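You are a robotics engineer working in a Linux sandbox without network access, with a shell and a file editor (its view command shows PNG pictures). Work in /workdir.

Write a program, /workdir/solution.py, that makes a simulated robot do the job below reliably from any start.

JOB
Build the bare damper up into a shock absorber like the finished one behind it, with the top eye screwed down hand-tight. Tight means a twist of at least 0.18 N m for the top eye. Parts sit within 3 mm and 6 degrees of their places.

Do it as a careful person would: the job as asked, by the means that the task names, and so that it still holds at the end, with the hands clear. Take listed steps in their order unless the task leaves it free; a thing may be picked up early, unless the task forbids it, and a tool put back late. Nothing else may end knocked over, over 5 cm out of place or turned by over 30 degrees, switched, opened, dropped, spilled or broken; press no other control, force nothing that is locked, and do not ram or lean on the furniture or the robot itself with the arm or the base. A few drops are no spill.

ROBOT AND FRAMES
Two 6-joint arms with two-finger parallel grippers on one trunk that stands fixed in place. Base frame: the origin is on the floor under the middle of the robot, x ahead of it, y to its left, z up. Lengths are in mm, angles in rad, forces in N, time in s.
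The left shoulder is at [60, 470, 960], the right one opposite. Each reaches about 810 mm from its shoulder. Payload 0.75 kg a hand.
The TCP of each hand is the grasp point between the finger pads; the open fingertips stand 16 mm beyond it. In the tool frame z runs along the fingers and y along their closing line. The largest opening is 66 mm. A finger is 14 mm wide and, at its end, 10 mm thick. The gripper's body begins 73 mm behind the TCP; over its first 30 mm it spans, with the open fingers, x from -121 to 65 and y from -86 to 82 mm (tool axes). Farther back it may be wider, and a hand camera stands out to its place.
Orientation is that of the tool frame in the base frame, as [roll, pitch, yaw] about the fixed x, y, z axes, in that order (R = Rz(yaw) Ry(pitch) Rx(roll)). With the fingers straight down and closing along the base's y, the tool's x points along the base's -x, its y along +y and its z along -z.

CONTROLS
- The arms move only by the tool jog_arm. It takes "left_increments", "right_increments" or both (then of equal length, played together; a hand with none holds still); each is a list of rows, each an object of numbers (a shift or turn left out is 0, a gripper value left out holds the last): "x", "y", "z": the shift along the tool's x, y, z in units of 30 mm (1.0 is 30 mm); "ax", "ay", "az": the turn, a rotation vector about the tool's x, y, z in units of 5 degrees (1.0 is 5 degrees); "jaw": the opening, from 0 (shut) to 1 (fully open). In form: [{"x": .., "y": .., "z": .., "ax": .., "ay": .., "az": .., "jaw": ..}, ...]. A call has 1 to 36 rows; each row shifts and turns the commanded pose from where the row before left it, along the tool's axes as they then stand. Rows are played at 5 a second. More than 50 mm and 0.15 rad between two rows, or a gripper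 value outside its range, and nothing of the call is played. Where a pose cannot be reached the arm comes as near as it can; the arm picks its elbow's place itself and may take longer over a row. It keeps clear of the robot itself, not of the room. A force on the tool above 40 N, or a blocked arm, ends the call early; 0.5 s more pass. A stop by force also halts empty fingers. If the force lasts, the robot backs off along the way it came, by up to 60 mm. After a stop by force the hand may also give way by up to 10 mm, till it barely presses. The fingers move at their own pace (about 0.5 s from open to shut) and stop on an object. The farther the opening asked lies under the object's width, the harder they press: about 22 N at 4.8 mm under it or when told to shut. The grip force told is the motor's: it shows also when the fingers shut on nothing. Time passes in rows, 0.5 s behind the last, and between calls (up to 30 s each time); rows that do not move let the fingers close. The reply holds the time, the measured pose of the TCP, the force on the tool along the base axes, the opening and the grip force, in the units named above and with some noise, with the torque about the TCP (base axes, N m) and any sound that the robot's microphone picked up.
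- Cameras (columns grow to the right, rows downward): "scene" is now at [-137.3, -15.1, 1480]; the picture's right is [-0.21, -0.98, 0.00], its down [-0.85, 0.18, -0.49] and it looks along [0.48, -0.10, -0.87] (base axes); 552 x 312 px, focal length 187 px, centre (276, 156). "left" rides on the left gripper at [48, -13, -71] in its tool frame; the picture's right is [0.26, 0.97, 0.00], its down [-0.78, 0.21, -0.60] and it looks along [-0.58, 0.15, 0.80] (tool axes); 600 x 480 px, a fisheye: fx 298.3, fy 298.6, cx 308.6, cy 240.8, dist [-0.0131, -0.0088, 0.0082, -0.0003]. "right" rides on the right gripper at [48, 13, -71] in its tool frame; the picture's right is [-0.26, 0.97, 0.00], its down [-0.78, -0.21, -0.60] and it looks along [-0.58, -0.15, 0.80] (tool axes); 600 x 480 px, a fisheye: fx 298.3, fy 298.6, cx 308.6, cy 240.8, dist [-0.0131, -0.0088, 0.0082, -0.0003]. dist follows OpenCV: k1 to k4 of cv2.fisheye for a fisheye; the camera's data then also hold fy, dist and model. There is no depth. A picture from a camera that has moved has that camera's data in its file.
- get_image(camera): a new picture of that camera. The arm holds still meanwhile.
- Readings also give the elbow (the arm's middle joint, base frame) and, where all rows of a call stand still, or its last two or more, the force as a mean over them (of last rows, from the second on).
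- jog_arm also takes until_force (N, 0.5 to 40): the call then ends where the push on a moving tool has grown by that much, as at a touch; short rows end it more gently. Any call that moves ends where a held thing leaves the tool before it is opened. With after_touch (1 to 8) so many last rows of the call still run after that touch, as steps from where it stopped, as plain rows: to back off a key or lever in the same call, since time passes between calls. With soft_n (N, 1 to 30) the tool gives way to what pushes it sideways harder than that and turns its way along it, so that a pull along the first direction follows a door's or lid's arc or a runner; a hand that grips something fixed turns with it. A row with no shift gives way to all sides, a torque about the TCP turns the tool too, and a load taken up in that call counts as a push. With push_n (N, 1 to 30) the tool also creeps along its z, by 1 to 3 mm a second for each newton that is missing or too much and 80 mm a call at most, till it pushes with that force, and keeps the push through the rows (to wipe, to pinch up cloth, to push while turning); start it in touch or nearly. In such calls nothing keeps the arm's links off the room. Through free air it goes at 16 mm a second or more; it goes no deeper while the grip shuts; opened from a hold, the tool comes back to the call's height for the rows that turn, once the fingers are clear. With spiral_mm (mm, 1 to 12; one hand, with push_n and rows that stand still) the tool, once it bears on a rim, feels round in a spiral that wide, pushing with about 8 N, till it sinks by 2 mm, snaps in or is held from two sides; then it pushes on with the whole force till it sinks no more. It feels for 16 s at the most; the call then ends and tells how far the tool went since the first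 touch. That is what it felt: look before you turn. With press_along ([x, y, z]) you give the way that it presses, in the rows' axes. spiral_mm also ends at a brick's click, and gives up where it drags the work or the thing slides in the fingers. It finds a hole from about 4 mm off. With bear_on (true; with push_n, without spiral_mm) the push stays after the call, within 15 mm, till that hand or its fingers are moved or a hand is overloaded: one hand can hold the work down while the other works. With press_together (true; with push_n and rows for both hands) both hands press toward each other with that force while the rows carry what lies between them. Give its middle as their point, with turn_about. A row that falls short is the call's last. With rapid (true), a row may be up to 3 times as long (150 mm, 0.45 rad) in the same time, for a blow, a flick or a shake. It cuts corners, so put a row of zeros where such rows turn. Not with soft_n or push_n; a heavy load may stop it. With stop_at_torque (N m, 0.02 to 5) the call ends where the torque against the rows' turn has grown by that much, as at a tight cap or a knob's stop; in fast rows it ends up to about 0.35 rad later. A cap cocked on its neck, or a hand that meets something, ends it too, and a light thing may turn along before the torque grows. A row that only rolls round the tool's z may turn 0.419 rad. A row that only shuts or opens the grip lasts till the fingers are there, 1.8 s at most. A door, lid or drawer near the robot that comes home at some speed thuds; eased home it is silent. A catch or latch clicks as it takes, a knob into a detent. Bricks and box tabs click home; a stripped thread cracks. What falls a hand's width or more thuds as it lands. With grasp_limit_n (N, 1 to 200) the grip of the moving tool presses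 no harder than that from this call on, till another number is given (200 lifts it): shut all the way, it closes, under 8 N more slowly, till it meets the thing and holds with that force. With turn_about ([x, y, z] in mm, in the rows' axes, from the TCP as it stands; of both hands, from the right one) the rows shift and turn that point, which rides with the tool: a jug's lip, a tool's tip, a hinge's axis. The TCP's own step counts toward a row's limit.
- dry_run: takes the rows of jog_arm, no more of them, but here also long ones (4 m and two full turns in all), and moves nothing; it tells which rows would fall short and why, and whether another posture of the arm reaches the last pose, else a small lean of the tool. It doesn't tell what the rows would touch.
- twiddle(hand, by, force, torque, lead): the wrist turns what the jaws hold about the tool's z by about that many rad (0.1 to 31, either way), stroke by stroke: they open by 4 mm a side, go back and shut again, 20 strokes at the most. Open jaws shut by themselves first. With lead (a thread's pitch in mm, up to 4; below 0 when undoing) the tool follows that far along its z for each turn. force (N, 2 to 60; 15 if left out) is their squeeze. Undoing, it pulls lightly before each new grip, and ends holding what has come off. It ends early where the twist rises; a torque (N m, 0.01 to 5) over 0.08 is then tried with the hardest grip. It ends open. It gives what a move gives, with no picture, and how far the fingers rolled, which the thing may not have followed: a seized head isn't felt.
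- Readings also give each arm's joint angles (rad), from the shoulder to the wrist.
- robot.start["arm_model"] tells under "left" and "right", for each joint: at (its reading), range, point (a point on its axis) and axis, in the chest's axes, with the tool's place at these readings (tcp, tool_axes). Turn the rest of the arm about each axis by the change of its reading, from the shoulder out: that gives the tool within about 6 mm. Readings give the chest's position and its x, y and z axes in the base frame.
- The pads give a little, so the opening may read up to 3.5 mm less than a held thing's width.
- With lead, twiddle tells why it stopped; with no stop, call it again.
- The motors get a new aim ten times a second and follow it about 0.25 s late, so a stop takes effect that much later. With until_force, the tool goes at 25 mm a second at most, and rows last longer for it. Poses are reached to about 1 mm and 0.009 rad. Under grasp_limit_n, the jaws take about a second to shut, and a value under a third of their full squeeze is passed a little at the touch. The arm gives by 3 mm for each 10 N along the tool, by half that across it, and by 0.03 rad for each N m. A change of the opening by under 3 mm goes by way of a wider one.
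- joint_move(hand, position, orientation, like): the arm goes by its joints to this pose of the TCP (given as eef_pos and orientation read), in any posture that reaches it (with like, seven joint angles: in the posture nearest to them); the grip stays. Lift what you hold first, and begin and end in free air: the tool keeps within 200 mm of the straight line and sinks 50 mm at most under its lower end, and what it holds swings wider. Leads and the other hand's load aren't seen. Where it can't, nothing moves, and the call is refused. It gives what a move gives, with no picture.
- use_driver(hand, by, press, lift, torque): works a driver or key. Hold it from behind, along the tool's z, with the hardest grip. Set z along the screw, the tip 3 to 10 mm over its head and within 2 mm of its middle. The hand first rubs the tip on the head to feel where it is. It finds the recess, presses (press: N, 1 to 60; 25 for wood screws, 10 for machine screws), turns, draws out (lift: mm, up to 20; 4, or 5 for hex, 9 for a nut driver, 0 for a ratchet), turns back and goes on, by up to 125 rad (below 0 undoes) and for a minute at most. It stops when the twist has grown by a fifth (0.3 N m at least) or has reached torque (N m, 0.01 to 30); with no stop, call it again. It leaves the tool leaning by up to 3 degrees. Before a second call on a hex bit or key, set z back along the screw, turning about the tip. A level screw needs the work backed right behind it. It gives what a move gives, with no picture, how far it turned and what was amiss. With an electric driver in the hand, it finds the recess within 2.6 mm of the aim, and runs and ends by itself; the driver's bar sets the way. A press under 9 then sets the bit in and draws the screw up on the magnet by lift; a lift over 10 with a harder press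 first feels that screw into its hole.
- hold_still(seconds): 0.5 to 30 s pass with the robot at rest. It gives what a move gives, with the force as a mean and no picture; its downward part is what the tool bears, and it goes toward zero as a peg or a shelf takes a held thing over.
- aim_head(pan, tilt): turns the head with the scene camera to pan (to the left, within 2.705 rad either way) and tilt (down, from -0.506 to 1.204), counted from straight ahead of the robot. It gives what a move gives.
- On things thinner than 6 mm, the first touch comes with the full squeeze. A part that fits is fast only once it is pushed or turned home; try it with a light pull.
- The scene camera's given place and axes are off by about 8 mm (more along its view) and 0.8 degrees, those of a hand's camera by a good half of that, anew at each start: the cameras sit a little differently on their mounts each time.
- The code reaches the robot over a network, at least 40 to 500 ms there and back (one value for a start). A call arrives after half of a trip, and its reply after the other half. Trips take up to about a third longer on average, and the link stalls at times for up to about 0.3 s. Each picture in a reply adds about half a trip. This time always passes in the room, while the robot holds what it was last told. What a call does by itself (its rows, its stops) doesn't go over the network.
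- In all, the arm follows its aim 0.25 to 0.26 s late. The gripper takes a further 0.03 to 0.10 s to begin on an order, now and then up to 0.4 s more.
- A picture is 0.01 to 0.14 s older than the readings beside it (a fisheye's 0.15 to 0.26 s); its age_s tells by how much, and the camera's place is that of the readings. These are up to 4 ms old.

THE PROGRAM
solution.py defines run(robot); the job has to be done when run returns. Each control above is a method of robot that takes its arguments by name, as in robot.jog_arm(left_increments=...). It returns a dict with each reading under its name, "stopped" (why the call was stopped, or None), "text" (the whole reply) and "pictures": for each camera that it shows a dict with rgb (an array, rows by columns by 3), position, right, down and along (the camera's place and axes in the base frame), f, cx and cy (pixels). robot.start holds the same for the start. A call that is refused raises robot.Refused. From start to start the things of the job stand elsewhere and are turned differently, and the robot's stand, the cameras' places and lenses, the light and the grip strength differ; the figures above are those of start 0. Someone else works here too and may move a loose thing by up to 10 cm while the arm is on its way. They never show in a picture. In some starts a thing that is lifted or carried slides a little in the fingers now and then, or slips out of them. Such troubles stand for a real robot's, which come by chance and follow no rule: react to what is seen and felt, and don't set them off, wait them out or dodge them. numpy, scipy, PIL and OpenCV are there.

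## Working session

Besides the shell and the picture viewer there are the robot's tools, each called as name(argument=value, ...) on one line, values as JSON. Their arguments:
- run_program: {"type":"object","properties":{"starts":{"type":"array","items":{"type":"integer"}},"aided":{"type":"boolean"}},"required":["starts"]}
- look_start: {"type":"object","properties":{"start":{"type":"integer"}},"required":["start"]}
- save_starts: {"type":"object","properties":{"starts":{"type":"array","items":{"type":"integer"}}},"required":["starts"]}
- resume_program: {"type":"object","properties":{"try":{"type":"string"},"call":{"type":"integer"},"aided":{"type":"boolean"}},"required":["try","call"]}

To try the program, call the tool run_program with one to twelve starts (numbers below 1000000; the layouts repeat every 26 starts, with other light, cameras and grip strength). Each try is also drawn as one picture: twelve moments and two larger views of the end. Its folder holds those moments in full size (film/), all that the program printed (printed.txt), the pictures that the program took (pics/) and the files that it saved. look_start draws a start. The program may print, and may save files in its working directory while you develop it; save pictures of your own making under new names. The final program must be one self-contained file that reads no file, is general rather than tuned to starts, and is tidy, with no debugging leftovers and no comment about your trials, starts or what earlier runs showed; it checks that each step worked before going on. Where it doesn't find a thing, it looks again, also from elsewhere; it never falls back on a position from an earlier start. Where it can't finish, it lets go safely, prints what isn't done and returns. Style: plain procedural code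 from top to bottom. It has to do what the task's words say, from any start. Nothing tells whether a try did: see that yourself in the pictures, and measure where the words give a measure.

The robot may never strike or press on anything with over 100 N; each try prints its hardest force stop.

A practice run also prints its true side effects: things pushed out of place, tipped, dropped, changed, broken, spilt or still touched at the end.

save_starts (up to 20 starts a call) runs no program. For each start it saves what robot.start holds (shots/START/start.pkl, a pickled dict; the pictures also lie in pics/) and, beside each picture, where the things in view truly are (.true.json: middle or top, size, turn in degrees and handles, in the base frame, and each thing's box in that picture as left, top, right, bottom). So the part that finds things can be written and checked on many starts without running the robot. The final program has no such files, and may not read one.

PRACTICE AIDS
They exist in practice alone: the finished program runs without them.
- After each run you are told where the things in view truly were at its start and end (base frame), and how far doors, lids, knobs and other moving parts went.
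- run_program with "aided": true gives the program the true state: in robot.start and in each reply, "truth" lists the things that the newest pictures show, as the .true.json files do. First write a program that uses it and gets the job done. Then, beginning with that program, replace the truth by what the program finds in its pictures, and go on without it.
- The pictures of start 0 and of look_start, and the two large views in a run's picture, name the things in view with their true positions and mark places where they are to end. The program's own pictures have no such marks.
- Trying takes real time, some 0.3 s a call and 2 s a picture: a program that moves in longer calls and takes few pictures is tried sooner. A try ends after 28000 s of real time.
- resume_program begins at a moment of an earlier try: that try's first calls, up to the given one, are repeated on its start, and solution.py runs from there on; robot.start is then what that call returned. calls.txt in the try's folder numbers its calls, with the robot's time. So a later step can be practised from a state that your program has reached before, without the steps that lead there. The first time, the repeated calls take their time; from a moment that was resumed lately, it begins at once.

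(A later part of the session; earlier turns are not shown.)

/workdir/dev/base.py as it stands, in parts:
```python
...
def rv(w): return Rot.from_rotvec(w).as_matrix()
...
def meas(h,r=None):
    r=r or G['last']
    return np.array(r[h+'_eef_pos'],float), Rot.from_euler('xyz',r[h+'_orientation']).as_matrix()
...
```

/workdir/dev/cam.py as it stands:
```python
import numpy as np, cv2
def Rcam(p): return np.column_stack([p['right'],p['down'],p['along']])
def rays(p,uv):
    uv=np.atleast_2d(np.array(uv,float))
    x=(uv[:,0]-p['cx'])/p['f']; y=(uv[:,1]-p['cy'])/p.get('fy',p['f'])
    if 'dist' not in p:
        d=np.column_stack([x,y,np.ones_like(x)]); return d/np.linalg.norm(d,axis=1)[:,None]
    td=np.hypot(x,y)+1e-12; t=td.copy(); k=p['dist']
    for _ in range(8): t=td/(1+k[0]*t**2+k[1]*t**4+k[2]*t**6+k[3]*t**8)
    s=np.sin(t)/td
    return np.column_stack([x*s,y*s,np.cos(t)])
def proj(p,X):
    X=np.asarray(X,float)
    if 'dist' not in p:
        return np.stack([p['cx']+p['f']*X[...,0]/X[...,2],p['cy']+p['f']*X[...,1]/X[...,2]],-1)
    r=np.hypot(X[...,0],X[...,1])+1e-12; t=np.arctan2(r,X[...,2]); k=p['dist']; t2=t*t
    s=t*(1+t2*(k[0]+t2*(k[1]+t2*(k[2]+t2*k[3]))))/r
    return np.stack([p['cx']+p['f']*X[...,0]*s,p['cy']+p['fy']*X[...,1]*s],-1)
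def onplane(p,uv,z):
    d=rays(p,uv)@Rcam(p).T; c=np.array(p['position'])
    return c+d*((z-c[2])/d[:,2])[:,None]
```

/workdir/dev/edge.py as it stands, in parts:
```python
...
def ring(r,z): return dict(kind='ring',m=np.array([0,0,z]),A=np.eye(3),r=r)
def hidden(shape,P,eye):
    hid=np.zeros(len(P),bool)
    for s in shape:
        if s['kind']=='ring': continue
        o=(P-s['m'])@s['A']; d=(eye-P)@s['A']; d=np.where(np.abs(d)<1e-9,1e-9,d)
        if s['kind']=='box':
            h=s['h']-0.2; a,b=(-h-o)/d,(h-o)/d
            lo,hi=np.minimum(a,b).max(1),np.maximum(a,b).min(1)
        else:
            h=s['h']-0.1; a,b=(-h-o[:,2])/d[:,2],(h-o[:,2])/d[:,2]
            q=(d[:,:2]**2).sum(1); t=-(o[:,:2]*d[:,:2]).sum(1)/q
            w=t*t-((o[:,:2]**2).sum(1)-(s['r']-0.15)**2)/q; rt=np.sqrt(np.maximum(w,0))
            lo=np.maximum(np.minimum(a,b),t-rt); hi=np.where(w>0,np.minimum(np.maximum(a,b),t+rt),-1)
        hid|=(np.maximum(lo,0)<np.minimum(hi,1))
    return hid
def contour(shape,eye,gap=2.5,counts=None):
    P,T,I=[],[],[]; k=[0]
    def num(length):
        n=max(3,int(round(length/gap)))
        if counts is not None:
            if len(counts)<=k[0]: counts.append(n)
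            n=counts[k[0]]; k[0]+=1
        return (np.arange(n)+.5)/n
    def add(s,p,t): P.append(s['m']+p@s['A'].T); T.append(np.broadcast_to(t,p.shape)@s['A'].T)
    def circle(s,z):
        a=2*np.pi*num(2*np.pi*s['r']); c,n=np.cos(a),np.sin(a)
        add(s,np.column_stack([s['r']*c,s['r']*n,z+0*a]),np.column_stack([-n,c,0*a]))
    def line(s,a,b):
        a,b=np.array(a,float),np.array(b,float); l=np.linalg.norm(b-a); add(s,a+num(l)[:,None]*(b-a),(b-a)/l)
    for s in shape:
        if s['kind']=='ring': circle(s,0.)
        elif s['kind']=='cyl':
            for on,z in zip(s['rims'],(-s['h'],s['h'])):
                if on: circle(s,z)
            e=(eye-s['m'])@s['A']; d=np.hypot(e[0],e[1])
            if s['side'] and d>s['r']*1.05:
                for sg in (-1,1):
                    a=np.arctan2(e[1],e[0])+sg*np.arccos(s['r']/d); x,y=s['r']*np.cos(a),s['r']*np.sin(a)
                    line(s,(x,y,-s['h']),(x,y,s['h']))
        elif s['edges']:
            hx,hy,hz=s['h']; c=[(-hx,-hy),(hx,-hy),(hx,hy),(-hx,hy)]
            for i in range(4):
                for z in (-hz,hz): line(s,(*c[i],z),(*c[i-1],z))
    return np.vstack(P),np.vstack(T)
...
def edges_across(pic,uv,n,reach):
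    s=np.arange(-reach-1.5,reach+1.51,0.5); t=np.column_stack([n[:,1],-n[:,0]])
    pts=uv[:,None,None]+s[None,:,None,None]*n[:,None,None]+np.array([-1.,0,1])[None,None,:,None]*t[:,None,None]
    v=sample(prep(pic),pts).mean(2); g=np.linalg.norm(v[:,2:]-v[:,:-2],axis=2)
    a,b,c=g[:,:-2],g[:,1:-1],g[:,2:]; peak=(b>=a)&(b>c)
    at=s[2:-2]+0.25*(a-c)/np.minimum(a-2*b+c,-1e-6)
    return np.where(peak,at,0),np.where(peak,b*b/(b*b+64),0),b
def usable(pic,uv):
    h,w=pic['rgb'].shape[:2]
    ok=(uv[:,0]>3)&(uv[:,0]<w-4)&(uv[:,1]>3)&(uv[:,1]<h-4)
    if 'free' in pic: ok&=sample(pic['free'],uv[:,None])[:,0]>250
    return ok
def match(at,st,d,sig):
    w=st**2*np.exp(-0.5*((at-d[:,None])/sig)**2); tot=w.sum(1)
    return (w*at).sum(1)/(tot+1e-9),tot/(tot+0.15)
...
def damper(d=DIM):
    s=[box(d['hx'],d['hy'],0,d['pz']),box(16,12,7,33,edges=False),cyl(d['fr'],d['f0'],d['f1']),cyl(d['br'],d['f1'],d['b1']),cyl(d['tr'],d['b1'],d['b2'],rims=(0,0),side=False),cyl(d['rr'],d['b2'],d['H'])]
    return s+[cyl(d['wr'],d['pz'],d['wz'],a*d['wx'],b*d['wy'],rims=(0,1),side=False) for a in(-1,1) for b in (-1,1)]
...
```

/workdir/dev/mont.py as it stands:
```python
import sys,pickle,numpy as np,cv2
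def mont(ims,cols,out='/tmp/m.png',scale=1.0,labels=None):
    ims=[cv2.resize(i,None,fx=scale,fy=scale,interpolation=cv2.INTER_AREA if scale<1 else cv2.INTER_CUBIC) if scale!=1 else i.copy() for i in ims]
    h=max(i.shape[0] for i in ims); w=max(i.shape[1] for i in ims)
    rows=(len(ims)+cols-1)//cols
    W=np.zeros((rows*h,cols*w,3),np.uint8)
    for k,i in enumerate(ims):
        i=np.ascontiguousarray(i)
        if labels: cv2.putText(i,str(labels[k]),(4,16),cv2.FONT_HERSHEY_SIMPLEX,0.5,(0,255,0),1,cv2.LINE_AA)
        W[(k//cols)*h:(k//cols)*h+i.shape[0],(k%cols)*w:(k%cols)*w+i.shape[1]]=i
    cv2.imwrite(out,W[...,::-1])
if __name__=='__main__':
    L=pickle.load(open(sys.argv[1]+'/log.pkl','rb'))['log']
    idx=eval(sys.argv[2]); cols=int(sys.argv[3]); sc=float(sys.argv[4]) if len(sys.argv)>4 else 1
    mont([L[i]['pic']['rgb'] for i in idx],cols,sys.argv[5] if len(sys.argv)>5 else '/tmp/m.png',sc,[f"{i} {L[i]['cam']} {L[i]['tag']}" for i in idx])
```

run_program(starts=[0,2,3,4,5,6,7,8,9,10,11,12])

```text
start 0: the program ran to its end; ended at 19 s after 15 calls; force stops 0; side effects: none; picture: runs/006_start0/film.png
truly, at the start (base frame, mm): spring collar middle [508.0, -10.0, 739.0], turned -177.0 degrees; yellow bump stop middle [397.0, -9.0, 741.0], turned 54.0 degrees; red shock spring middle [327.0, 158.0, 787.0], turned -143.0 degrees; black spring cap middle [264.0, 64.0, 739.0], turned -39.0 degrees; top eye middle [473.0, 217.0, 754.0], turned -169.0 degrees
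truly, at the end (base frame, mm): spring collar middle [508.0, -10.0, 739.0], turned -177.0 degrees; red shock spring middle [327.0, 158.0, 787.0], turned -143.0 degrees; black spring cap middle [264.0, 64.0, 739.0], turned -39.0 degrees; top eye middle [473.0, 217.0, 754.0], turned -169.0 degrees; silver gear shaft middle [661.0, -138.0, 777.0], turned 135.0 degrees; small red-sealed bearing middle [601.0, -198.0, 742.0], turned 135.0 degrees; brown gear shaft middle [706.0, -183.0, 777.0], turned 135.0 degrees; shaft block middle [652.0, -192.0, 742.0], turned -45.0 degrees; large red-sealed bearing middle [646.0, -243.0, 744.0], turned 135.0 degrees

start 2: the program ran to its end; ended at 16 s after 15 calls; force stops 0; side effects: none; picture: runs/006_start2/film.png
truly, at the start (base frame, mm): spring collar middle [258.0, 138.0, 739.0], turned 12.0 degrees; yellow bump stop middle [433.0, 4.0, 741.0], turned -76.0 degrees; red shock spring middle [304.0, 241.0, 787.0], turned -1.0 degrees; black spring cap middle [369.0, -73.0, 739.0], turned -111.0 degrees; top eye middle [351.0, 165.0, 754.0], turned -53.0 degrees; silver gear shaft middle [370.0, -315.0, 777.0], turned 90.0 degrees; small red-sealed bearing middle [285.0, -315.0, 742.0], turned 90.0 degrees
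truly, at the end (base frame, mm): spring collar middle [258.0, 138.0, 739.0], turned 12.0 degrees; yellow bump stop middle [433.0, 4.0, 741.0], turned -76.0 degrees; red shock spring middle [304.0, 241.0, 787.0], turned -1.0 degrees; black spring cap middle [369.0, -73.0, 739.0], turned -111.0 degrees; top eye middle [351.0, 165.0, 754.0], turned -53.0 degrees; silver gear shaft middle [370.0, -315.0, 777.0], turned 90.0 degrees

start 3: the program ran to its end; ended at 17 s after 15 calls; force stops 0; side effects: none; picture: runs/006_start3/film.png
truly, at the start (base frame, mm): spring collar middle [477.0, -39.0, 739.0], turned 61.0 degrees; yellow bump stop middle [478.0, -204.0, 741.0], turned 121.0 degrees; red shock spring middle [433.0, -123.0, 787.0], turned -105.0 degrees; black spring cap middle [249.0, -245.0, 739.0], turned 164.0 degrees; top eye middle [345.0, 47.0, 754.0], turned -55.0 degrees
truly, at the end (base frame, mm): spring collar middle [477.0, -39.0, 739.0], turned 61.0 degrees; yellow bump stop middle [478.0, -204.0, 741.0], turned 121.0 degrees; red shock spring middle [433.0, -123.0, 787.0], turned -105.0 degrees; black spring cap middle [249.0, -245.0, 739.0], turned 164.0 degrees; top eye middle [345.0, 47.0, 754.0], turned -55.0 degrees

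start 4: the program ran to its end; ended at 19 s after 15 calls; force stops 0; side effects: none; picture: runs/006_start4/film.png
truly, at the start (base frame, mm): spring collar middle [329.0, -221.0, 739.0], turned 90.0 degrees; yellow bump stop middle [443.0, -299.0, 741.0], turned -118.0 degrees; red shock spring middle [401.0, -220.0, 787.0], turned -159.0 degrees; black spring cap middle [491.0, -160.0, 739.0], turned 4.0 degrees; top eye middle [299.0, 32.0, 754.0], turned 118.0 degrees; silver gear shaft middle [420.0, -465.0, 777.0], turned 90.0 degrees; small red-sealed bearing middle [335.0, -465.0, 742.0], turned 90.0 degrees; brown gear shaft middle [420.0, -529.0, 777.0], turned 90.0 degrees; shaft block middle [375.0, -497.0, 742.0], turned -90.0 degrees; large red-sealed bearing middle [335.0, -529.0, 744.0], turned 90.0 degrees
truly, at the end (base frame, mm): spring collar middle [329.0, -221.0, 739.0], turned 90.0 degrees; yellow bump stop middle [443.0, -299.0, 741.0], turned -118.0 degrees; red shock spring middle [401.0, -220.0, 787.0], turned -159.0 degrees; black spring cap middle [491.0, -160.0, 739.0], turned 4.0 degrees; top eye middle [299.0, 32.0, 754.0], turned 118.0 degrees

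start 5: the program ran to its end; ended at 16 s after 15 calls; force stops 0; side effects: none; picture: runs/006_start5/film.png
truly, at the start (base frame, mm): spring collar middle [374.0, 224.0, 739.0], turned 176.0 degrees; yellow bump stop middle [454.0, 75.0, 741.0], turned 125.0 degrees; red shock spring middle [422.0, -107.0, 787.0], turned -147.0 degrees; black spring cap middle [290.0, -42.0, 739.0], turned -32.0 degrees; top eye middle [490.0, 189.0, 754.0], turned -83.0 degrees; silver gear shaft middle [370.0, -315.0, 777.0], turned 90.0 degrees; small red-sealed bearing middle [285.0, -315.0, 742.0], turned 90.0 degrees
truly, at the end (base frame, mm): spring collar middle [374.0, 224.0, 739.0], turned 176.0 degrees; yellow bump stop middle [454.0, 75.0, 741.0], turned 125.0 degrees; red shock spring middle [422.0, -107.0, 787.0], turned -147.0 degrees; black spring cap middle [290.0, -42.0, 739.0], turned -32.0 degrees; top eye middle [490.0, 189.0, 754.0], turned -83.0 degrees; silver gear shaft middle [370.0, -315.0, 777.0], turned 90.0 degrees

start 6: the program ran to its end; ended at 15 s after 15 calls; force stops 0; side effects: none; picture: runs/006_start6/film.png
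truly, at the start (base frame, mm): spring collar middle [383.0, 45.0, 739.0], turned 56.0 degrees; yellow bump stop middle [567.0, -71.0, 741.0], turned -123.0 degrees; red shock spring middle [469.0, 48.0, 787.0], turned -41.0 degrees; black spring cap middle [412.0, -204.0, 739.0], turned 170.0 degrees; top eye middle [347.0, -31.0, 754.0], turned -102.0 degrees; silver gear shaft middle [470.0, -415.0, 777.0], turned 90.0 degrees; small red-sealed bearing middle [385.0, -415.0, 742.0], turned 90.0 degrees; brown gear shaft middle [470.0, -479.0, 777.0], turned 90.0 degrees; shaft block middle [425.0, -447.0, 742.0], turned -90.0 degrees; large red-sealed bearing middle [385.0, -479.0, 744.0], turned 90.0 degrees
truly, at the end (base frame, mm): spring collar middle [383.0, 45.0, 739.0], turned 56.0 degrees; yellow bump stop middle [567.0, -71.0, 741.0], turned -123.0 degrees; red shock spring middle [469.0, 48.0, 787.0], turned -41.0 degrees; black spring cap middle [412.0, -204.0, 739.0], turned 170.0 degrees; top eye middle [347.0, -31.0, 754.0], turned -102.0 degrees

start 7: the program ran to its end; ended at 18 s after 15 calls; force stops 0; side effects: none; picture: runs/006_start7/film.png
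truly, at the start (base frame, mm): spring collar middle [415.0, -23.0, 739.0], turned -84.0 degrees; yellow bump stop middle [509.0, -17.0, 741.0], turned 31.0 degrees; red shock spring middle [331.0, -225.0, 787.0], turned -141.0 degrees; black spring cap middle [328.0, -334.0, 739.0], turned 22.0 degrees; top eye middle [414.0, 50.0, 754.0], turned -130.0 degrees; silver gear shaft middle [370.0, -465.0, 777.0], turned 90.0 degrees
truly, at the end (base frame, mm): spring collar middle [415.0, -23.0, 739.0], turned -84.0 degrees; yellow bump stop middle [509.0, -17.0, 741.0], turned 31.0 degrees; red shock spring middle [331.0, -225.0, 787.0], turned -141.0 degrees; black spring cap middle [328.0, -334.0, 739.0], turned 22.0 degrees; top eye middle [414.0, 50.0, 754.0], turned -130.0 degrees

start 8: the program ran to its end; ended at 18 s after 15 calls; force stops 0; side effects: none; picture: runs/006_start8/film.png
truly, at the start (base frame, mm): spring collar middle [421.0, -83.0, 739.0], turned 145.0 degrees; yellow bump stop middle [360.0, 71.0, 741.0], turned 0.0 degrees; red shock spring middle [435.0, 95.0, 787.0], turned -55.0 degrees; black spring cap middle [287.0, -174.0, 739.0], turned -135.0 degrees; top eye middle [353.0, 135.0, 754.0], turned -24.0 degrees; silver gear shaft middle [370.0, -415.0, 777.0], turned 90.0 degrees; small red-sealed bearing middle [285.0, -415.0, 742.0], turned 90.0 degrees
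truly, at the end (base frame, mm): spring collar middle [421.0, -83.0, 739.0], turned 145.0 degrees; yellow bump stop middle [360.0, 71.0, 741.0], turned 0.0 degrees; red shock spring middle [435.0, 95.0, 787.0], turned -55.0 degrees; black spring cap middle [287.0, -174.0, 739.0], turned -135.0 degrees; top eye middle [353.0, 135.0, 754.0], turned -24.0 degrees

start 9: the program ran to its end; ended at 18 s after 15 calls; force stops 0; side effects: none; picture: runs/006_start9/film.png
truly, at the start (base frame, mm): spring collar middle [379.0, -39.0, 739.0], turned 10.0 degrees; yellow bump stop middle [315.0, -272.0, 741.0], turned -69.0 degrees; red shock spring middle [462.0, -178.0, 787.0], turned 8.0 degrees; black spring cap middle [402.0, -275.0, 739.0], turned -138.0 degrees; top eye middle [573.0, -146.0, 754.0], turned -19.0 degrees; silver gear shaft middle [420.0, -515.0, 777.0], turned 90.0 degrees; small red-sealed bearing middle [335.0, -515.0, 742.0], turned 90.0 degrees; brown gear shaft middle [420.0, -579.0, 777.0], turned 90.0 degrees; shaft block middle [375.0, -547.0, 742.0], turned -90.0 degrees; large red-sealed bearing middle [335.0, -579.0, 744.0], turned 90.0 degrees
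truly, at the end (base frame, mm): spring collar middle [379.0, -39.0, 739.0], turned 10.0 degrees; yellow bump stop middle [315.0, -272.0, 741.0], turned -69.0 degrees; red shock spring middle [462.0, -178.0, 787.0], turned 8.0 degrees; black spring cap middle [402.0, -275.0, 739.0], turned -138.0 degrees; top eye middle [573.0, -146.0, 754.0], turned -19.0 degrees

start 10: the program ran to its end; ended at 16 s after 15 calls; force stops 0; side effects: none; picture: runs/006_start10/film.png
truly, at the start (base frame, mm): spring collar middle [596.0, 116.0, 739.0], turned 11.0 degrees; yellow bump stop middle [494.0, -172.0, 741.0], turned -109.0 degrees; red shock spring middle [472.0, 72.0, 787.0], turned -57.0 degrees; black spring cap middle [316.0, 64.0, 739.0], turned -138.0 degrees; top eye middle [332.0, -72.0, 754.0], turned -108.0 degrees; silver gear shaft middle [420.0, -365.0, 777.0], turned 90.0 degrees; small red-sealed bearing middle [335.0, -365.0, 742.0], turned 90.0 degrees; brown gear shaft middle [420.0, -429.0, 777.0], turned 90.0 degrees; shaft block middle [375.0, -397.0, 742.0], turned -90.0 degrees; large red-sealed bearing middle [335.0, -429.0, 744.0], turned 90.0 degrees
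truly, at the end (base frame, mm): spring collar middle [596.0, 116.0, 739.0], turned 11.0 degrees; yellow bump stop middle [494.0, -172.0, 741.0], turned -109.0 degrees; red shock spring middle [472.0, 72.0, 787.0], turned -57.0 degrees; black spring cap middle [316.0, 64.0, 739.0], turned -138.0 degrees; top eye middle [332.0, -72.0, 754.0], turned -108.0 degrees

start 11: the program ran to its end; ended at 16 s after 15 calls; force stops 0; side effects: none; picture: runs/006_start11/film.png
truly, at the start (base frame, mm): spring collar middle [553.0, 200.0, 739.0], turned -33.0 degrees; yellow bump stop middle [468.0, 138.0, 741.0], turned -141.0 degrees; red shock spring middle [388.0, -92.0, 787.0], turned -132.0 degrees; black spring cap middle [469.0, 13.0, 739.0], turned -10.0 degrees; top eye middle [335.0, -4.0, 754.0], turned 178.0 degrees; silver gear shaft middle [420.0, -265.0, 777.0], turned 90.0 degrees; small red-sealed bearing middle [335.0, -265.0, 742.0], turned 90.0 degrees; shaft block middle [375.0, -297.0, 742.0], turned -90.0 degrees; brown gear shaft middle [420.0, -329.0, 777.0], turned 90.0 degrees; large red-sealed bearing middle [335.0, -329.0, 744.0], turned 90.0 degrees
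truly, at the end (base frame, mm): spring collar middle [553.0, 200.0, 739.0], turned -33.0 degrees; yellow bump stop middle [468.0, 138.0, 741.0], turned -141.0 degrees; red shock spring middle [388.0, -92.0, 787.0], turned -132.0 degrees; black spring cap middle [469.0, 13.0, 739.0], turned -10.0 degrees; top eye middle [335.0, -4.0, 754.0], turned 178.0 degrees; silver gear shaft middle [420.0, -265.0, 777.0], turned 90.0 degrees; brown gear shaft middle [420.0, -329.0, 777.0], turned 90.0 degrees; medium brown gear middle [545.0, -285.0, 740.0], turned -120.0 degrees; small red-sealed bearing middle [335.0, -265.0, 742.0], turned 90.0 degrees

start 12: the program ran to its end; ended at 14 s after 15 calls; force stops 0; side effects: none; picture: runs/006_start12/film.png
truly, at the start (base frame, mm): spring collar middle [558.0, -139.0, 739.0], turned 63.0 degrees; yellow bump stop middle [431.0, -298.0, 741.0], turned 6.0 degrees; red shock spring middle [560.0, 40.0, 787.0], turned -116.0 degrees; black spring cap middle [355.0, -379.0, 739.0], turned -55.0 degrees; top eye middle [341.0, -166.0, 754.0], turned 6.0 degrees; silver gear shaft middle [470.0, -515.0, 777.0], turned 90.0 degrees; small red-sealed bearing middle [385.0, -515.0, 742.0], turned 90.0 degrees; brown gear shaft middle [470.0, -579.0, 777.0], turned 90.0 degrees; shaft block middle [425.0, -547.0, 742.0], turned -90.0 degrees
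truly, at the end (base frame, mm): spring collar middle [558.0, -139.0, 739.0], turned 63.0 degrees; yellow bump stop middle [431.0, -298.0, 741.0], turned 6.0 degrees; red shock spring middle [560.0, 40.0, 787.0], turned -116.0 degrees; black spring cap middle [355.0, -379.0, 739.0], turned -55.0 degrees; top eye middle [341.0, -166.0, 754.0], turned 6.0 degrees
```

```bash
cd /workdir/dev; python3 -c "
import pickle,cv2,numpy as np
from mont import mont
L=pickle.load(open('../runs/006_start5/log.pkl','rb'))['log']
def grid(im,x0,y0,w,h,s):
    a=cv2.resize(im[y0:y0+h,x0:x0+w],None,fx=s,fy=s,interpolation=cv2.INTER_CUBIC)
    a=(255*(a/255.)**0.5).astype(np.uint8)
    for x in range((x0//50+1)*50,x0+w,50):
        X=int((x-x0+.5)*s); cv2.line(a,(X,0),(X,8),(0,255,0),1); cv2.putText(a,str(x),(X-12,22),0,0.4,(0,255,0),1)
    for y in range((y0//50+1)*50,y0+h,50):
        Y=int((y-y0+.5)*s); cv2.line(a,(0,Y),(8,Y),(0,255,0),1); cv2.putText(a,str(y),(10,Y+4),0,0.4,(0,255,0),1)
    return a
for e in L: print(e['cam'],e['read'].get(e['cam']+'_gripper_width'))
mont([grid(L[i]['pic']['rgb'],0,100,600,380,1.5) for i in (2,4,6,1)],2)
"
```

```text
scene None
left 66.2
right 65.8
left 33.0
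right 33.0
left 0.1
right 0.1
```

View /tmp/m.png

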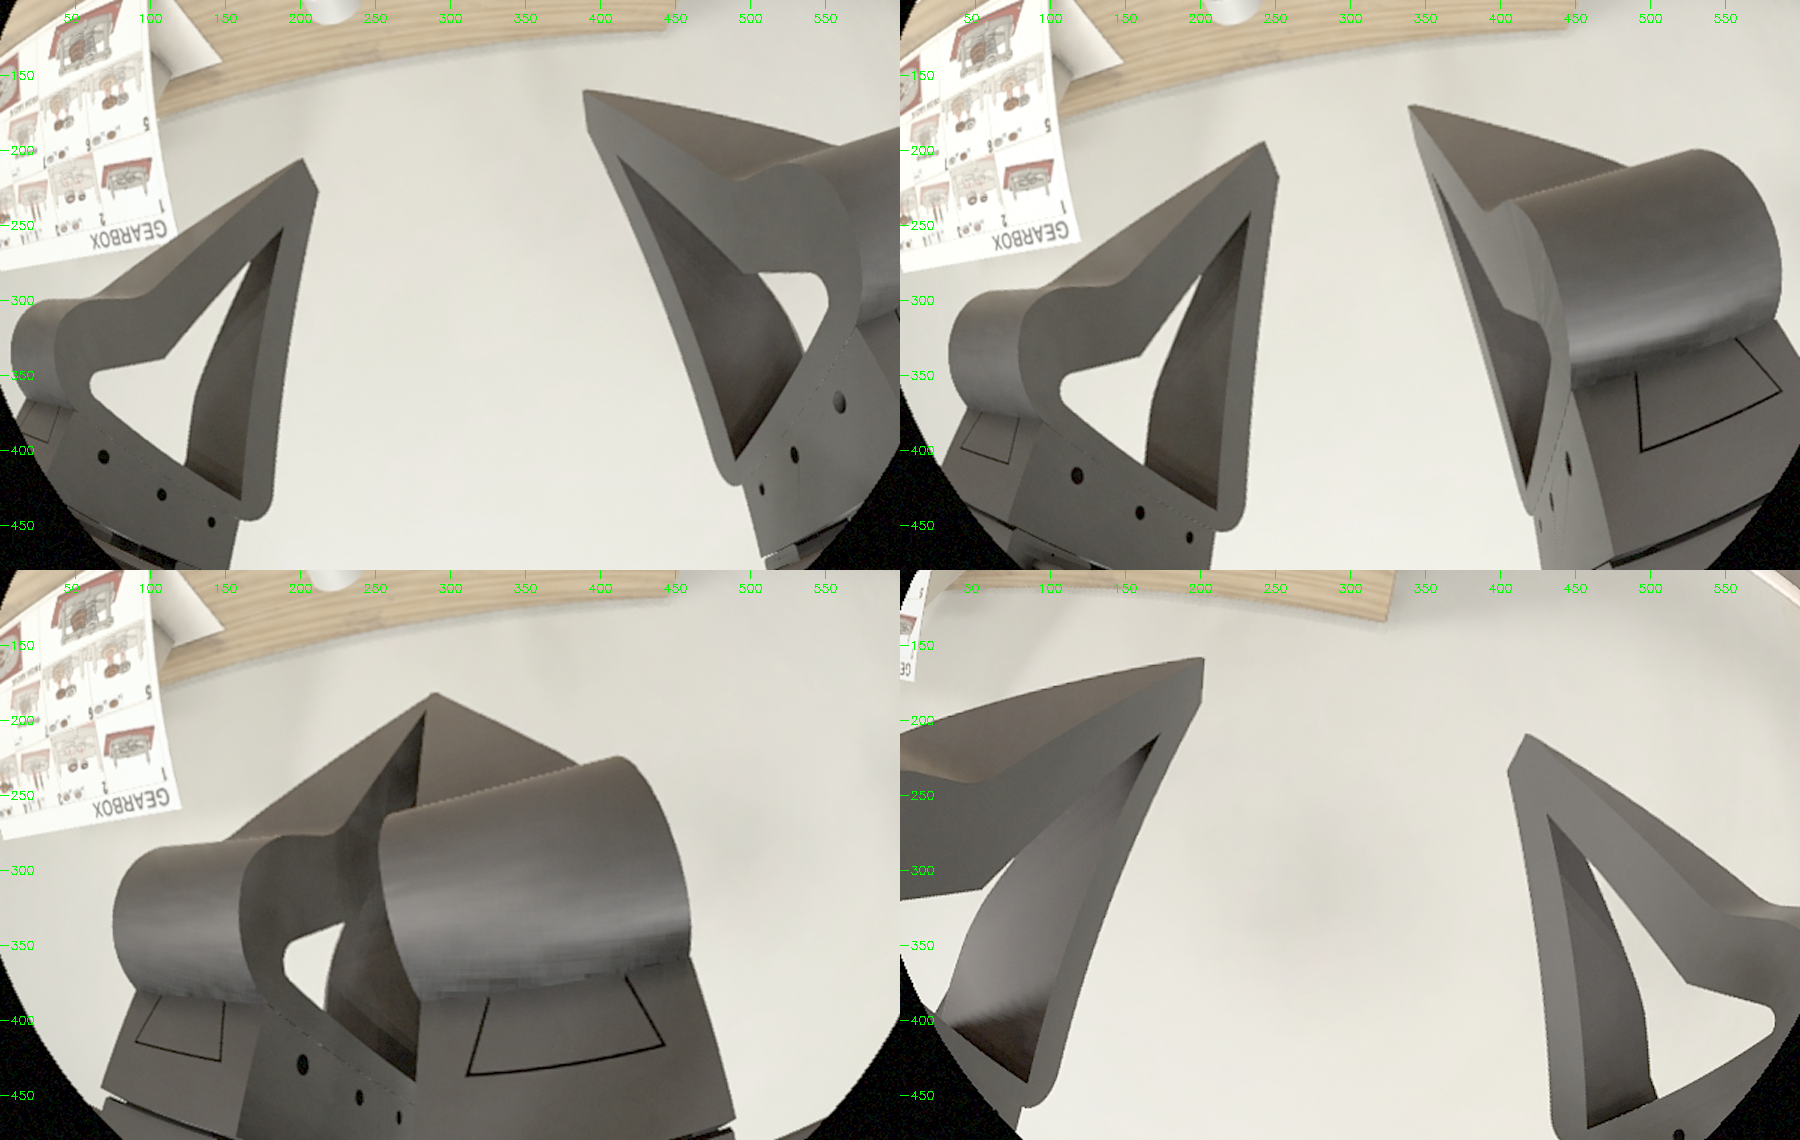

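```bash
cd /workdir/dev; python3 - <<'EOF'
s=open('edge.py').read()
s=s.replace("def hidden(","def seg(a,b): return dict(kind='line',m=np.zeros(3),A=np.eye(3),a=a,b=b)\ndef hidden(")
s=s.replace("if s['kind']=='ring': continue","if s['kind'] in ('ring','line'): continue")
s=s.replace("        elif s['kind']=='cyl':\n            for on","        elif s['kind']=='line': line(s,s['a'],s['b'])\n        elif s['kind']=='cyl':\n            for on")
open('edge.py','w').write(s)
EOF
cat > fing.py <<'EOF'
import pickle,glob
from edge import *
from base import meas
from dims import joint
from mont import mont
from scipy.optimize import least_squares
np.set_printoptions(precision=2,suppress=True,linewidth=150)
def mount(e):
    p,R=meas(e['cam'],e['read']); return R.T@Rcam(e['pic']),R.T@(e['pic']['position']-p)
L=pickle.load(open('../runs/006_start5/log.pkl','rb'))['log']
for c in ('left','right'):
    M=[mount(e) for f in glob.glob('../runs/006_*/log.pkl') for e in pickle.load(open(f,'rb'))['log'] if e['cam']==c]
    print(c,np.round(np.mean([m[0] for m in M],0),4).tolist(),np.mean([m[1] for m in M],0),np.std([m[1] for m in M],0))
    globals()['M'+c]=(np.mean([m[0] for m in M],0),np.mean([m[1] for m in M],0))
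for f in sorted(glob.glob('../runs/006_*/log.pkl'))[:4]:
    for e in pickle.load(open(f,'rb'))['log'][1:3]: print({k:e['pic'][k] for k in ('f','fy','cx','cy','dist')},mount(e)[1])
ob=[(-1,66,dict(A=(202,205.3),B=(212.7,227.3),C=(182,433),D=(50,300),E=(188.7,251),F=(161,434),G=(8,335))),(1,66,dict(A=(388.7,160),B=(391.3,187.3),C=(480.7,413),D=(558.7,197.3),E=(411,202.5),F=(490.5,408))),
(-1,33,dict(A=(242.7,194),B=(252.7,218),C=(230,440),D=(100,292.7),E=(233.5,241),F=(211.5,441),G=(32,335))),(1,33,dict(A=(338.7,170),C=(414,433),D=(485.3,210.7),G=(587,280))),(-1,0,dict(A=(290,181.3),D=(150,280),G=(75,335))),(1,0,dict(A=(290,181.3),D=(388,230),G=(460,320)))]
pic=L[2]['pic']; R0,c0=Mright
def res(x):
    P=dict(A=(x[0],0,16),B=(x[1],0,16),C=(x[2],0,x[3]),D=x[4:7],E=(x[7],0,x[8]),F=(x[9],0,x[10]),G=x[11:14]); e=x[14:]; r=[]
    for sg,w,o in ob:
        for n,uv in o.items():
            q=np.array(P[n],float); q[1]=sg*(q[1]+w/2); r+=list((proj(pic,(q-c0-e[:3])@(rv(e[3:])@R0))-uv)*(0.1 if n=='G' else 1))
    return np.r_[r,e/[4,4,4,.01,.01,.01]]
s=least_squares(res,np.r_[5,-5,-20,-50,20,15,-40,0,0,-15,-45,30,20,-50,np.zeros(6)]); print(s.x,np.std(s.fun))
EOF
python3 fing.py
```

```text
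left [[0.2562, -0.7759, -0.5765], [0.9666, 0.2056, 0.1529], [-0.0002, -0.5964, 0.8026]] [ 48.59 -12.91 -70.43] [0.99 0.79 0.99]
right [[-0.2558, -0.7756, -0.577], [0.9667, -0.2053, -0.1527], [-0.0, -0.5969, 0.8023]] [ 47.78  13.04 -71.05] [1.26 0.96 1.  ]
{'f': 298.3, 'fy': 298.6, 'cx': 308.6, 'cy': 240.8, 'dist': array([-0.01, -0.01,  0.01, -0.  ])} [ 48.39 -12.29 -70.35]
{'f': 298.3, 'fy': 298.6, 'cx': 308.6, 'cy': 240.8, 'dist': array([-0.01, -0.01,  0.01, -0.  ])} [ 47.87  11.18 -71.62]
{'f': 298.3, 'fy': 298.6, 'cx': 308.6, 'cy': 240.8, 'dist': array([-0.01, -0.01,  0.01, -0.  ])} [ 48.15 -13.77 -70.1 ]
{'f': 298.3, 'fy': 298.6, 'cx': 308.6, 'cy': 240.8, 'dist': array([-0.01, -0.01,  0.01, -0.  ])} [ 46.75  12.79 -70.26]
{'f': 298.3, 'fy': 298.6, 'cx': 308.6, 'cy': 240.8, 'dist': array([-0.01, -0.01,  0.01, -0.  ])} [ 48.61 -11.93 -70.17]
{'f': 298.3, 'fy': 298.6, 'cx': 308.6, 'cy': 240.8, 'dist': array([-0.01, -0.01,  0.01, -0.  ])} [ 45.91  12.23 -70.59]
{'f': 298.3, 'fy': 298.6, 'cx': 308.6, 'cy': 240.8, 'dist': array([-0.01, -0.01,  0.01, -0.  ])} [ 48.97 -12.31 -69.01]
{'f': 298.3, 'fy': 298.6, 'cx': 308.6, 'cy': 240.8, 'dist': array([-0.01, -0.01,  0.01, -0.  ])} [ 47.08  14.44 -67.7 ]
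[  8.84  -1.18 -11.07 -56.74  22.38  19.25 -39.1    5.2   -5.85  -4.04 -58.49  26.93  21.76 -57.61   0.     0.49  -1.37  -0.02  -0.    -0.01] 3.493561237377071
```

```bash
cd /workdir/dev; cat > fing.py <<'EOF'
import pickle,glob
from edge import *
from base import meas
from dims import joint
from mont import mont
from scipy.optimize import least_squares
np.set_printoptions(precision=2,suppress=True,linewidth=150)
def nominal(c):
    s=1 if c=='right' else -1
    al=np.array([-0.5768,-0.1528*s,0.8025]); al/=np.linalg.norm(al); r=np.cross(al,[0,0,-1.]); r/=np.linalg.norm(r)
    if r[1]<0: r=-r
    return np.column_stack([r,np.cross(al,r),al]),np.array([48,13*s,-71.])
L=pickle.load(open('../runs/006_start5/log.pkl','rb'))['log']
ob=[(-1,66,dict(A=(202,205.3),B=(212.7,227.3),C=(182,433),D=(50,300),E=(188.7,251),F=(161,434),G=(8,335))),(1,66,dict(A=(388.7,160),B=(391.3,187.3),C=(480.7,413),D=(558.7,197.3),E=(411,202.5),F=(490.5,408))),
(-1,33,dict(A=(242.7,194),B=(252.7,218),C=(230,440),D=(100,292.7),E=(233.5,241),F=(211.5,441),G=(32,335))),(1,33,dict(A=(338.7,170),C=(414,433),D=(485.3,210.7),G=(587,280))),(-1,0,dict(A=(290,181.3),D=(150,280),G=(75,335))),(1,0,dict(A=(290,181.3),D=(388,230),G=(460,320)))]
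pic=L[2]['pic']; R0,c0=nominal('right'); print(R0)
def res(x):
    P=dict(zip('ABCDEFG',x[:21].reshape(7,3))); e=x[21:]; r=[]
    for sg,w,o in ob:
        for n,uv in o.items():
            q=np.array(P[n],float); q[1]=sg*(q[1]+w/2); r+=list((proj(pic,(q-c0-e[:3])@(rv(e[3:])@R0))-uv)*(0.1 if n=='G' else 1))
    return np.r_[r,e/[4,4,4,.01,.01,.01]]
s=least_squares(res,np.r_[5,0,16,-5,0,16,-20,0,-50,20,15,-40,0,0,0,-15,0,-45,30,20,-50,np.zeros(6)]); print(s.x[:21].reshape(7,3),s.x[21:],np.std(s.fun))
EOF
python3 fing.py
```

```text
[[-0.26 -0.78 -0.58]
 [ 0.97 -0.21 -0.15]
 [-0.   -0.6   0.8 ]]
[[  9.18  -0.06  17.31]
 [ -0.19  -0.57  16.09]
 [-23.75   6.38 -52.1 ]
 [ 21.48  21.27 -36.19]
 [  3.76   1.22  -1.88]
 [-14.5    6.08 -54.49]
 [ 25.83  24.53 -55.38]] [ 0.    3.3  -0.    0.   -0.   -0.01] 1.8739099868542648
```

```bash
cd /workdir/dev; cat >> fing.py <<'EOF'
def res2(x):
    P=x[:42].reshape(2,7,3); e=x[43:]; r=[]
    for sg,w,o in ob:
        for n,uv in o.items():
            q=P[(sg+1)//2]['ABCDEFG'.index(n)].copy(); q[1]=sg*(q[1]+w/2*x[42]); r+=list((proj(pic,(q-c0-e[:3])@(rv(e[3:])@R0))-uv)*(0.1 if n=='G' else 1))
    return np.r_[r,e/[4,4,4,.01,.01,.01],(P[0]-P[1]).ravel()/3,(x[42]-1)/.05]
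s2=least_squares(res2,np.r_[s.x[:21],s.x[:21],1,s.x[21:]]); print(s2.x[:42].reshape(2,7,3),s2.x[42:],np.std(s2.fun))
EOF
python3 fing.py | tail -18
```

```text
 [  3.76   1.22  -1.88]
 [-14.5    6.08 -54.49]
 [ 25.83  24.53 -55.38]] [ 0.    3.3  -0.    0.   -0.   -0.01] 1.8739099868542648
[[[  9.6    0.14  15.87]
  [ -0.94   0.73  17.14]
  [-23.72   7.31 -50.75]
  [ 23.98  16.75 -40.08]
  [  3.12   2.51  -1.24]
  [-16.44   8.49 -53.64]
  [ 27.32  23.67 -54.05]]

 [[  9.87  -0.11  15.97]
  [ -0.76  -0.03  17.38]
  [-21.69   6.01 -53.54]
  [ 22.03  20.71 -36.54]
  [  3.36   1.69  -0.87]
  [-17.08   7.09 -54.11]
  [ 25.82  23.61 -56.5 ]]] [ 0.98  0.    2.24  0.   -0.    0.   -0.01] 1.0453692580811644
```

```bash
cd /workdir/dev; cat > fing2.py <<'EOF'
import pickle,glob
from edge import *
from mont import mont
np.set_printoptions(precision=2,suppress=True,linewidth=150)
def nominal(c):
    s=1 if c=='right' else -1
    al=np.array([-0.5768,-0.1528*s,0.8025]); al/=np.linalg.norm(al); r=np.cross(al,[0,0,-1.]); r/=np.linalg.norm(r)
    if r[1]<0: r=-r
    return np.column_stack([r,np.cross(al,r),al]),np.array([48,13*s,-71.])
g0=np.array([[9.7,0,16],[-0.8,0.3,17],[-22.5,6.6,-52],[22,20,-37],[3.2,2,-1],[-16.8,7.8,-54]])
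def pts(g,w):
    A,B,C,D,E,F=g; P=[];T=[]
    for sg in(-1,1):
        for a,b,n,lo,hi in((A,B,6,.2,.8),(B,C,30,.03,.9),(A,D,24,.05,.75)):
            u=np.linspace(lo,hi,n)[:,None]; p=a+u*(b-a)+[0,w/2,0]; P.append(p*[1,sg,1]); T.append(np.tile((b-a)/np.linalg.norm(b-a)*[1,sg,1],(n,1)))
    return np.vstack(P),np.vstack(T)
cams=[]
for f in sorted(glob.glob('../runs/006_*/log.pkl')):
    L=pickle.load(open(f,'rb'))['log']
    for c in('left','right'): cams.append(dict(c=c,f=f,v=[(e['pic'],e['read'][c+'_gripper_width']) for e in L if e['cam']==c and e['read'][c+'_gripper_width']>10],x=np.zeros(6)))
g=g0.copy(); N=18+6*len(cams)
for rnd,sig in enumerate([14,10,7,5,4,3,2,2,1.5,1.5,1,1,1]):
    H=np.zeros((N,N)); b=np.zeros(N); gs=np.full((6,3),3. if rnd>2 else 0.01).ravel(); H[:18,:18]=np.diag(gs**-2); b[:18]=-(g-g0).ravel()*gs**-2; rs=[]
    for k,cm in enumerate(cams):
        R0,c0=nominal(cm['c']); ix=np.r_[np.arange(18),18+6*k+np.arange(6)]; pr=np.array([3,3,3,.008,.008,.008])**-2
        H[ix[18:],ix[18:]]+=pr; b[ix[18:]]-=pr*cm['x']; rr=[]
        for pic,w in cm['v']:
            f=lambda g,x,dt=0:proj(pic,(pts(g,w)[0]+dt*pts(g,w)[1]-c0-x[:3])@(rv(x[3:])@R0))
            uv=f(g,cm['x']); tg=f(g,cm['x'],.1)-uv; tg/=np.linalg.norm(tg,axis=1)[:,None]; n=np.column_stack([-tg[:,1],tg[:,0]])
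            at,st,gr=edges_across(pic,uv,n,np.ceil(2.5*sig)); st=st*(gr>0.6*gr.max(1,keepdims=True))
            y,wt=match(at,st,np.zeros(len(uv)),sig); wt=wt*usable(pic,uv); rr.append(np.sqrt((wt*y*y).sum()/wt.sum())); rr.append(wt.mean()); wt=wt/max(sig,1.5)**2
            J=np.zeros((len(uv),24))
            for j in range(24):
                e=np.zeros(24); e[j]=1e-4; J[:,j]=((f(g+e[:18].reshape(6,3),cm['x']+e[18:])-uv)*n).sum(1)/1e-4
            H[np.ix_(ix,ix)]+=J.T@(J*wt[:,None]); b[ix]+=J.T@(wt*y)
        cm['r']=np.array(rr)
    dx=np.linalg.solve(H,b); g+=dx[:18].reshape(6,3)
    for k,cm in enumerate(cams): cm['x']=cm['x']+dx[18+6*k:24+6*k]
print(g)
for cm in cams: print(cm['f'][12:19],cm['c'][0],cm['x'][:3],np.degrees(cm['x'][3:]),cm['r'])
X=np.array([cm['x'] for cm in cams]); print(X[:,:3].std(0),np.degrees(X[:,3:].std(0)))
ims=[]
for cm in (cams[0],cams[5]):
    pic,w=cm['v'][0]; R0,c0=nominal(cm['c']); im=cv2.resize(pic['rgb'],None,fx=1.4,fy=1.4)
    for u in proj(pic,(pts(g,w)[0]-c0-cm['x'][:3])@(rv(cm['x'][3:])@R0)): cv2.circle(im,tuple(((u+.5)*1.4).astype(int).tolist()),1,(0,255,0),-1)
    ims.append(im[150:])
mont(ims,2)
EOF
python3 fing2.py
```

```text
[[  9.08   0.39  15.53]
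 [ -0.66  -0.03  14.15]
 [-24.46   6.64 -51.25]
 [ 18.7   24.51 -35.48]
 [  3.2    2.    -1.  ]
 [-16.8    7.8  -54.  ]]
start0/ l [-1.31  1.85 -4.6 ] [0.15 0.19 0.02] [0.21 0.86 0.23 0.86]
start0/ r [-4.57 -3.8  -3.51] [ 0.15 -0.39 -0.49] [0.33 0.86 0.46 0.83]
start10 l [ 2.45 -2.38 -1.28] [-0.22  0.2   0.4 ] [0.17 0.86 0.22 0.86]
start10 r [ 1.62 -1.19 -2.11] [-0.28 -0.17  0.42] [0.16 0.86 0.26 0.86]
start11 l [2.44 2.3  3.15] [ 0.29 -0.3  -0.93] [0.2  0.86 0.24 0.86]
start11 r [-1.19  2.66  3.18] [-0.34 -0.19  0.01] [0.18 0.86 0.23 0.86]
start12 l [-3.37  2.48 -0.92] [-0.39  0.03 -0.1 ] [0.17 0.86 0.19 0.86]
start12 r [-1.81 -4.23  1.74] [ 0.26 -0.05  0.11] [0.2  0.86 0.25 0.86]
start2/ l [0.38 2.04 1.1 ] [-0.14 -0.09  0.03] [0.17 0.87 0.2  0.86]
start2/ r [-0.19 -5.4  -0.68] [-0.07  0.5   0.4 ] [0.15 0.86 0.21 0.86]
start3/ l [-1.45  2.26 -5.17] [ 0.2  -0.4   0.14] [0.16 0.86 0.21 0.86]
start3/ r [0.54 2.92 2.49] [-0.14 -0.2   0.28] [0.18 0.86 0.24 0.86]
start4/ l [-4.   -2.54  5.08] [-0.01  0.07  0.01] [0.23 0.86 0.23 0.86]
start4/ r [0.93 0.29 3.15] [-0.02  0.14  0.41] [0.17 0.86 0.2  0.86]
start5/ l [-3.57  0.83  7.84] [-0.56 -0.23  0.03] [0.26 0.86 0.2  0.86]
start5/ r [-0.37  4.69 -3.57] [ 0.4   0.22 -0.1 ] [0.19 0.86 0.26 0.86]
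start6/ l [-0.74 -0.82  2.3 ] [-0.13  0.18 -0.11] [0.16 0.86 0.24 0.86]
start6/ r [ 4.17 -4.89 -3.95] [-0.05 -0.11  0.18] [0.24 0.86 0.4  0.85]
start7/ l [1.91 1.22 8.81] [-0.32 -0.25 -0.16] [0.25 0.86 0.37 0.86]
start7/ r [ 2.74  1.96 -0.22] [-0.09  0.19  0.41] [0.19 0.86 0.3  0.86]
start8/ l [ 1.94 -2.86 -5.29] [-0.19  0.09  0.09] [0.17 0.86 0.23 0.86]
start8/ r [ 4.96 -1.83 -7.35] [-0.44  0.19  0.28] [0.15 0.86 0.26 0.86]
start9/ l [ 4.65 -3.54 -4.97] [ 0.29  0.57 -0.21] [0.25 0.86 0.35 0.85]
start9/ r [-0.39 -1.67  5.8 ] [ 0.2  -0.08  0.02] [0.15 0.86 0.21 0.86]
[2.61 2.82 4.31] [0.25 0.25 0.3 ]
```

```bash
cd /workdir
cd dev; cat > coarse.py <<'EOF'
import pickle,glob
from edge import *
from mont import mont
TABLE=730.
def grid(centre,span,step):
    s=np.arange(-span,span+step/2,step); return np.stack(np.meshgrid(centre[0]+s,centre[1]+s,indexing='ij'),-1)
def flat(pic,img,R,c,xy,z):
    X=(np.dstack([xy,np.full(xy.shape[:2],z)])-c)@R; uv=proj(pic,X); uv[X[...,2]<=0]=-9
    uv=uv.astype(np.float32); return cv2.remap(img,uv[...,0],uv[...,1],cv2.INTER_LINEAR)
def cues(pic,R,c):
    l=np.log(cv2.GaussianBlur(pic['rgb'].astype(np.float32),(0,0),0.6)+10)
    a,b,v=l[...,0]-l[...,1],l[...,1]-l[...,2],l.mean(2)
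    free=pic.get('free',np.full(a.shape,255,np.uint8))>0
    wood=free&(a+b>0.3)&(np.abs(a-b+0.1)<0.17)&(v>4.2)
    a0,b0,v0=(np.median(q[wood]) for q in (a,b,v))
    wood=(free&(np.abs(a-a0)<.1)&(np.abs(b-b0)<.12)&(v>v0-.7)).astype(np.float32)
    sm=lambda q:cv2.resize(cv2.GaussianBlur(cv2.resize(q,None,fx=.25,fy=.25,interpolation=cv2.INTER_AREA),(0,0),6),a.shape[::-1])
    wt=sm(wood)+.02; a,b,v=(q-(sm(q*wood)+.02*q0)/wt for q,q0 in ((a,a0),(b,b0),(v,v0)))
    ramp=lambda q,lo,hi:np.clip((q-lo)/(hi-lo),0,1)
    red=ramp(a-b,.15,.4)*ramp(a,-.02,.1); yellow=ramp(b-a,.2,.45)*ramp(v,-.9,-.6)
    dark=ramp(-v,.35,.8)*(1-ramp(a,.1,.35)); grey=ramp(-a-b,.12,.32)
    plain=(1-ramp(np.hypot(a,b),.07,.2))*(1-ramp(np.abs(v),.2,.5))
    pic['cue']={k:(q*free).astype(np.float32) for k,q in dict(red=red,yellow=yellow,dark=dark,grey=grey,wood=plain,seen=np.ones_like(a)).items()}
def circle(r,z,n=24):
    a=np.arange(n)*2*np.pi/n; return np.column_stack([r*np.cos(a),r*np.sin(a),np.full(n,z)])
def search(pic,R,c,probes,centre,span,step=3.):
    xy=grid(centre,span+75,step); m=int(round(75/step)); n=len(xy); tot=0; cache={}
    for name,w,P in probes:
        s=k=0
        for z in np.unique(P[:,2]):
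            for q in (name,'seen'):
                if (q,z) not in cache: cache[q,z]=flat(pic,pic['cue'][q],R,c,xy,TABLE+z)
            for i,j in np.round(P[P[:,2]==z,:2]/step).astype(int):
                s=s+cache[name,z][m+i:n-m+i,m+j:n-m+j]; k=k+cache['seen',z][m+i:n-m+i,m+j:n-m+j]
        tot=tot+w*s/np.maximum(k,.6*len(P))
    return tot,xy[m:n-m,m:n-m]
def peaks(score,xy,n,apart=30):
    s=score.copy(); out=[]
    for _ in range(n):
        i=np.unravel_index(s.argmax(),s.shape); out.append((xy[i],float(s[i]))); s[np.linalg.norm(xy-xy[i],axis=2)<apart]=-9
    return out
def damper_probes(eye):
    sh=damper(); vis=lambda P:P[~hidden(sh,P,eye)]
    body=np.vstack([circle(8,z,6) for z in (55,75,95,110)]); top=np.vstack([circle(18,z,8) for z in (120,150)])
    return [('red',1,vis(np.vstack([circle(27,6.1),circle(32,6.1)]))),('red',-1,circle(66,0.)),('dark',.7,body),('red',-.5,body),('red',-.5,top)]
if __name__=='__main__':
    ims=[]
    for f in sorted(glob.glob('../runs/006_*/log.pkl'))+[f'../shots/{i}/start.pkl' for i in range(13,26)]:
        d=pickle.load(open(f,'rb')); pic=d['log'][0]['pic'] if 'log' in d else d['pictures']['scene']
        R,c=Rcam(pic),pic['position']; cues(pic,R,c)
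        sc,xy=search(pic,R,c,damper_probes(c-[420,0,730]),(450,0),420,5.)
        print(f[8:19],[(p.astype(int).tolist(),round(s,2)) for p,s in peaks(sc,xy,3,50)])
        if len(ims)<12:
            g=grid((430,0),300,2.)[::-1,::-1]; q=pic['cue']
            ims+=[flat(pic,pic['rgb'],R,c,g,735),flat(pic,(np.dstack([q['red']+q['yellow'],q['yellow']+.4*q['wood'],q['dark']]).clip(0,1)*255).astype(np.uint8),R,c,g,735)]
    mont(ims,4)
EOF
sed -i "s/^DIM=dict.*/DIM=dict(hx=35,hy=42,pz=6.5,fr=22,f0=41,f1=44,br=15,b1=113,tr=12,b2=116,rr=5,H=192,wx=23,wy=30,wr=7,wz=9,/" edge.py; python3 coarse.py
```

```text
006_start0/ [([30, -420], nan), ([30, -370], nan), ([30, -320], nan)]
006_start10 [([30, -420], nan), ([30, -370], nan), ([30, -320], nan)]
006_start11 [([30, -420], nan), ([30, -370], nan), ([30, -320], nan)]
006_start12 [([30, -420], nan), ([30, -370], nan), ([30, -320], nan)]
006_start2/ [([30, -420], nan), ([30, -370], nan), ([30, -320], nan)]
006_start3/ [([30, -420], nan), ([30, -370], nan), ([30, -320], nan)]
006_start4/ [([30, -420], nan), ([30, -370], nan), ([30, -320], nan)]
006_start5/ [([30, -420], nan), ([30, -370], nan), ([30, -320], nan)]
006_start6/ [([30, -420], nan), ([30, -370], nan), ([30, -320], nan)]
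006_start7/ [([30, -420], nan), ([30, -370], nan), ([30, -320], nan)]
006_start8/ [([30, -420], nan), ([30, -370], nan), ([30, -320], nan)]
006_start9/ [([30, -420], nan), ([30, -370], nan), ([30, -320], nan)]
/13/start.p [([30, -420], nan), ([30, -370], nan), ([30, -320], nan)]
/14/start.p [([30, -420], nan), ([30, -370], nan), ([30, -320], nan)]
/15/start.p [([30, -420], nan), ([30, -370], nan), ([30, -320], nan)]
/16/start.p [([30, -420], nan), ([30, -370], nan), ([30, -320], nan)]
/17/start.p [([30, -420], nan), ([30, -370], nan), ([30, -320], nan)]
/18/start.p [([30, -420], nan), ([30, -370], nan), ([30, -320], nan)]
/19/start.p [([30, -420], nan), ([30, -370], nan), ([30, -320], nan)]
/20/start.p [([30, -420], nan), ([30, -370], nan), ([30, -320], nan)]
/21/start.p [([30, -420], nan), ([30, -370], nan), ([30, -320], nan)]
/22/start.p [([30, -420], nan), ([30, -370], nan), ([30, -320], nan)]
/23/start.p [([30, -420], nan), ([30, -370], nan), ([30, -320], nan)]
/24/start.p [([30, -420], nan), ([30, -370], nan), ([30, -320], nan)]
/25/start.p [([30, -420], nan), ([30, -370], nan), ([30, -320], nan)]/workdir/dev/coarse.py:35: RuntimeWarning: invalid value encountered in scalar divide
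  tot=tot+w*s/np.maximum(k,.6*len(P))
```

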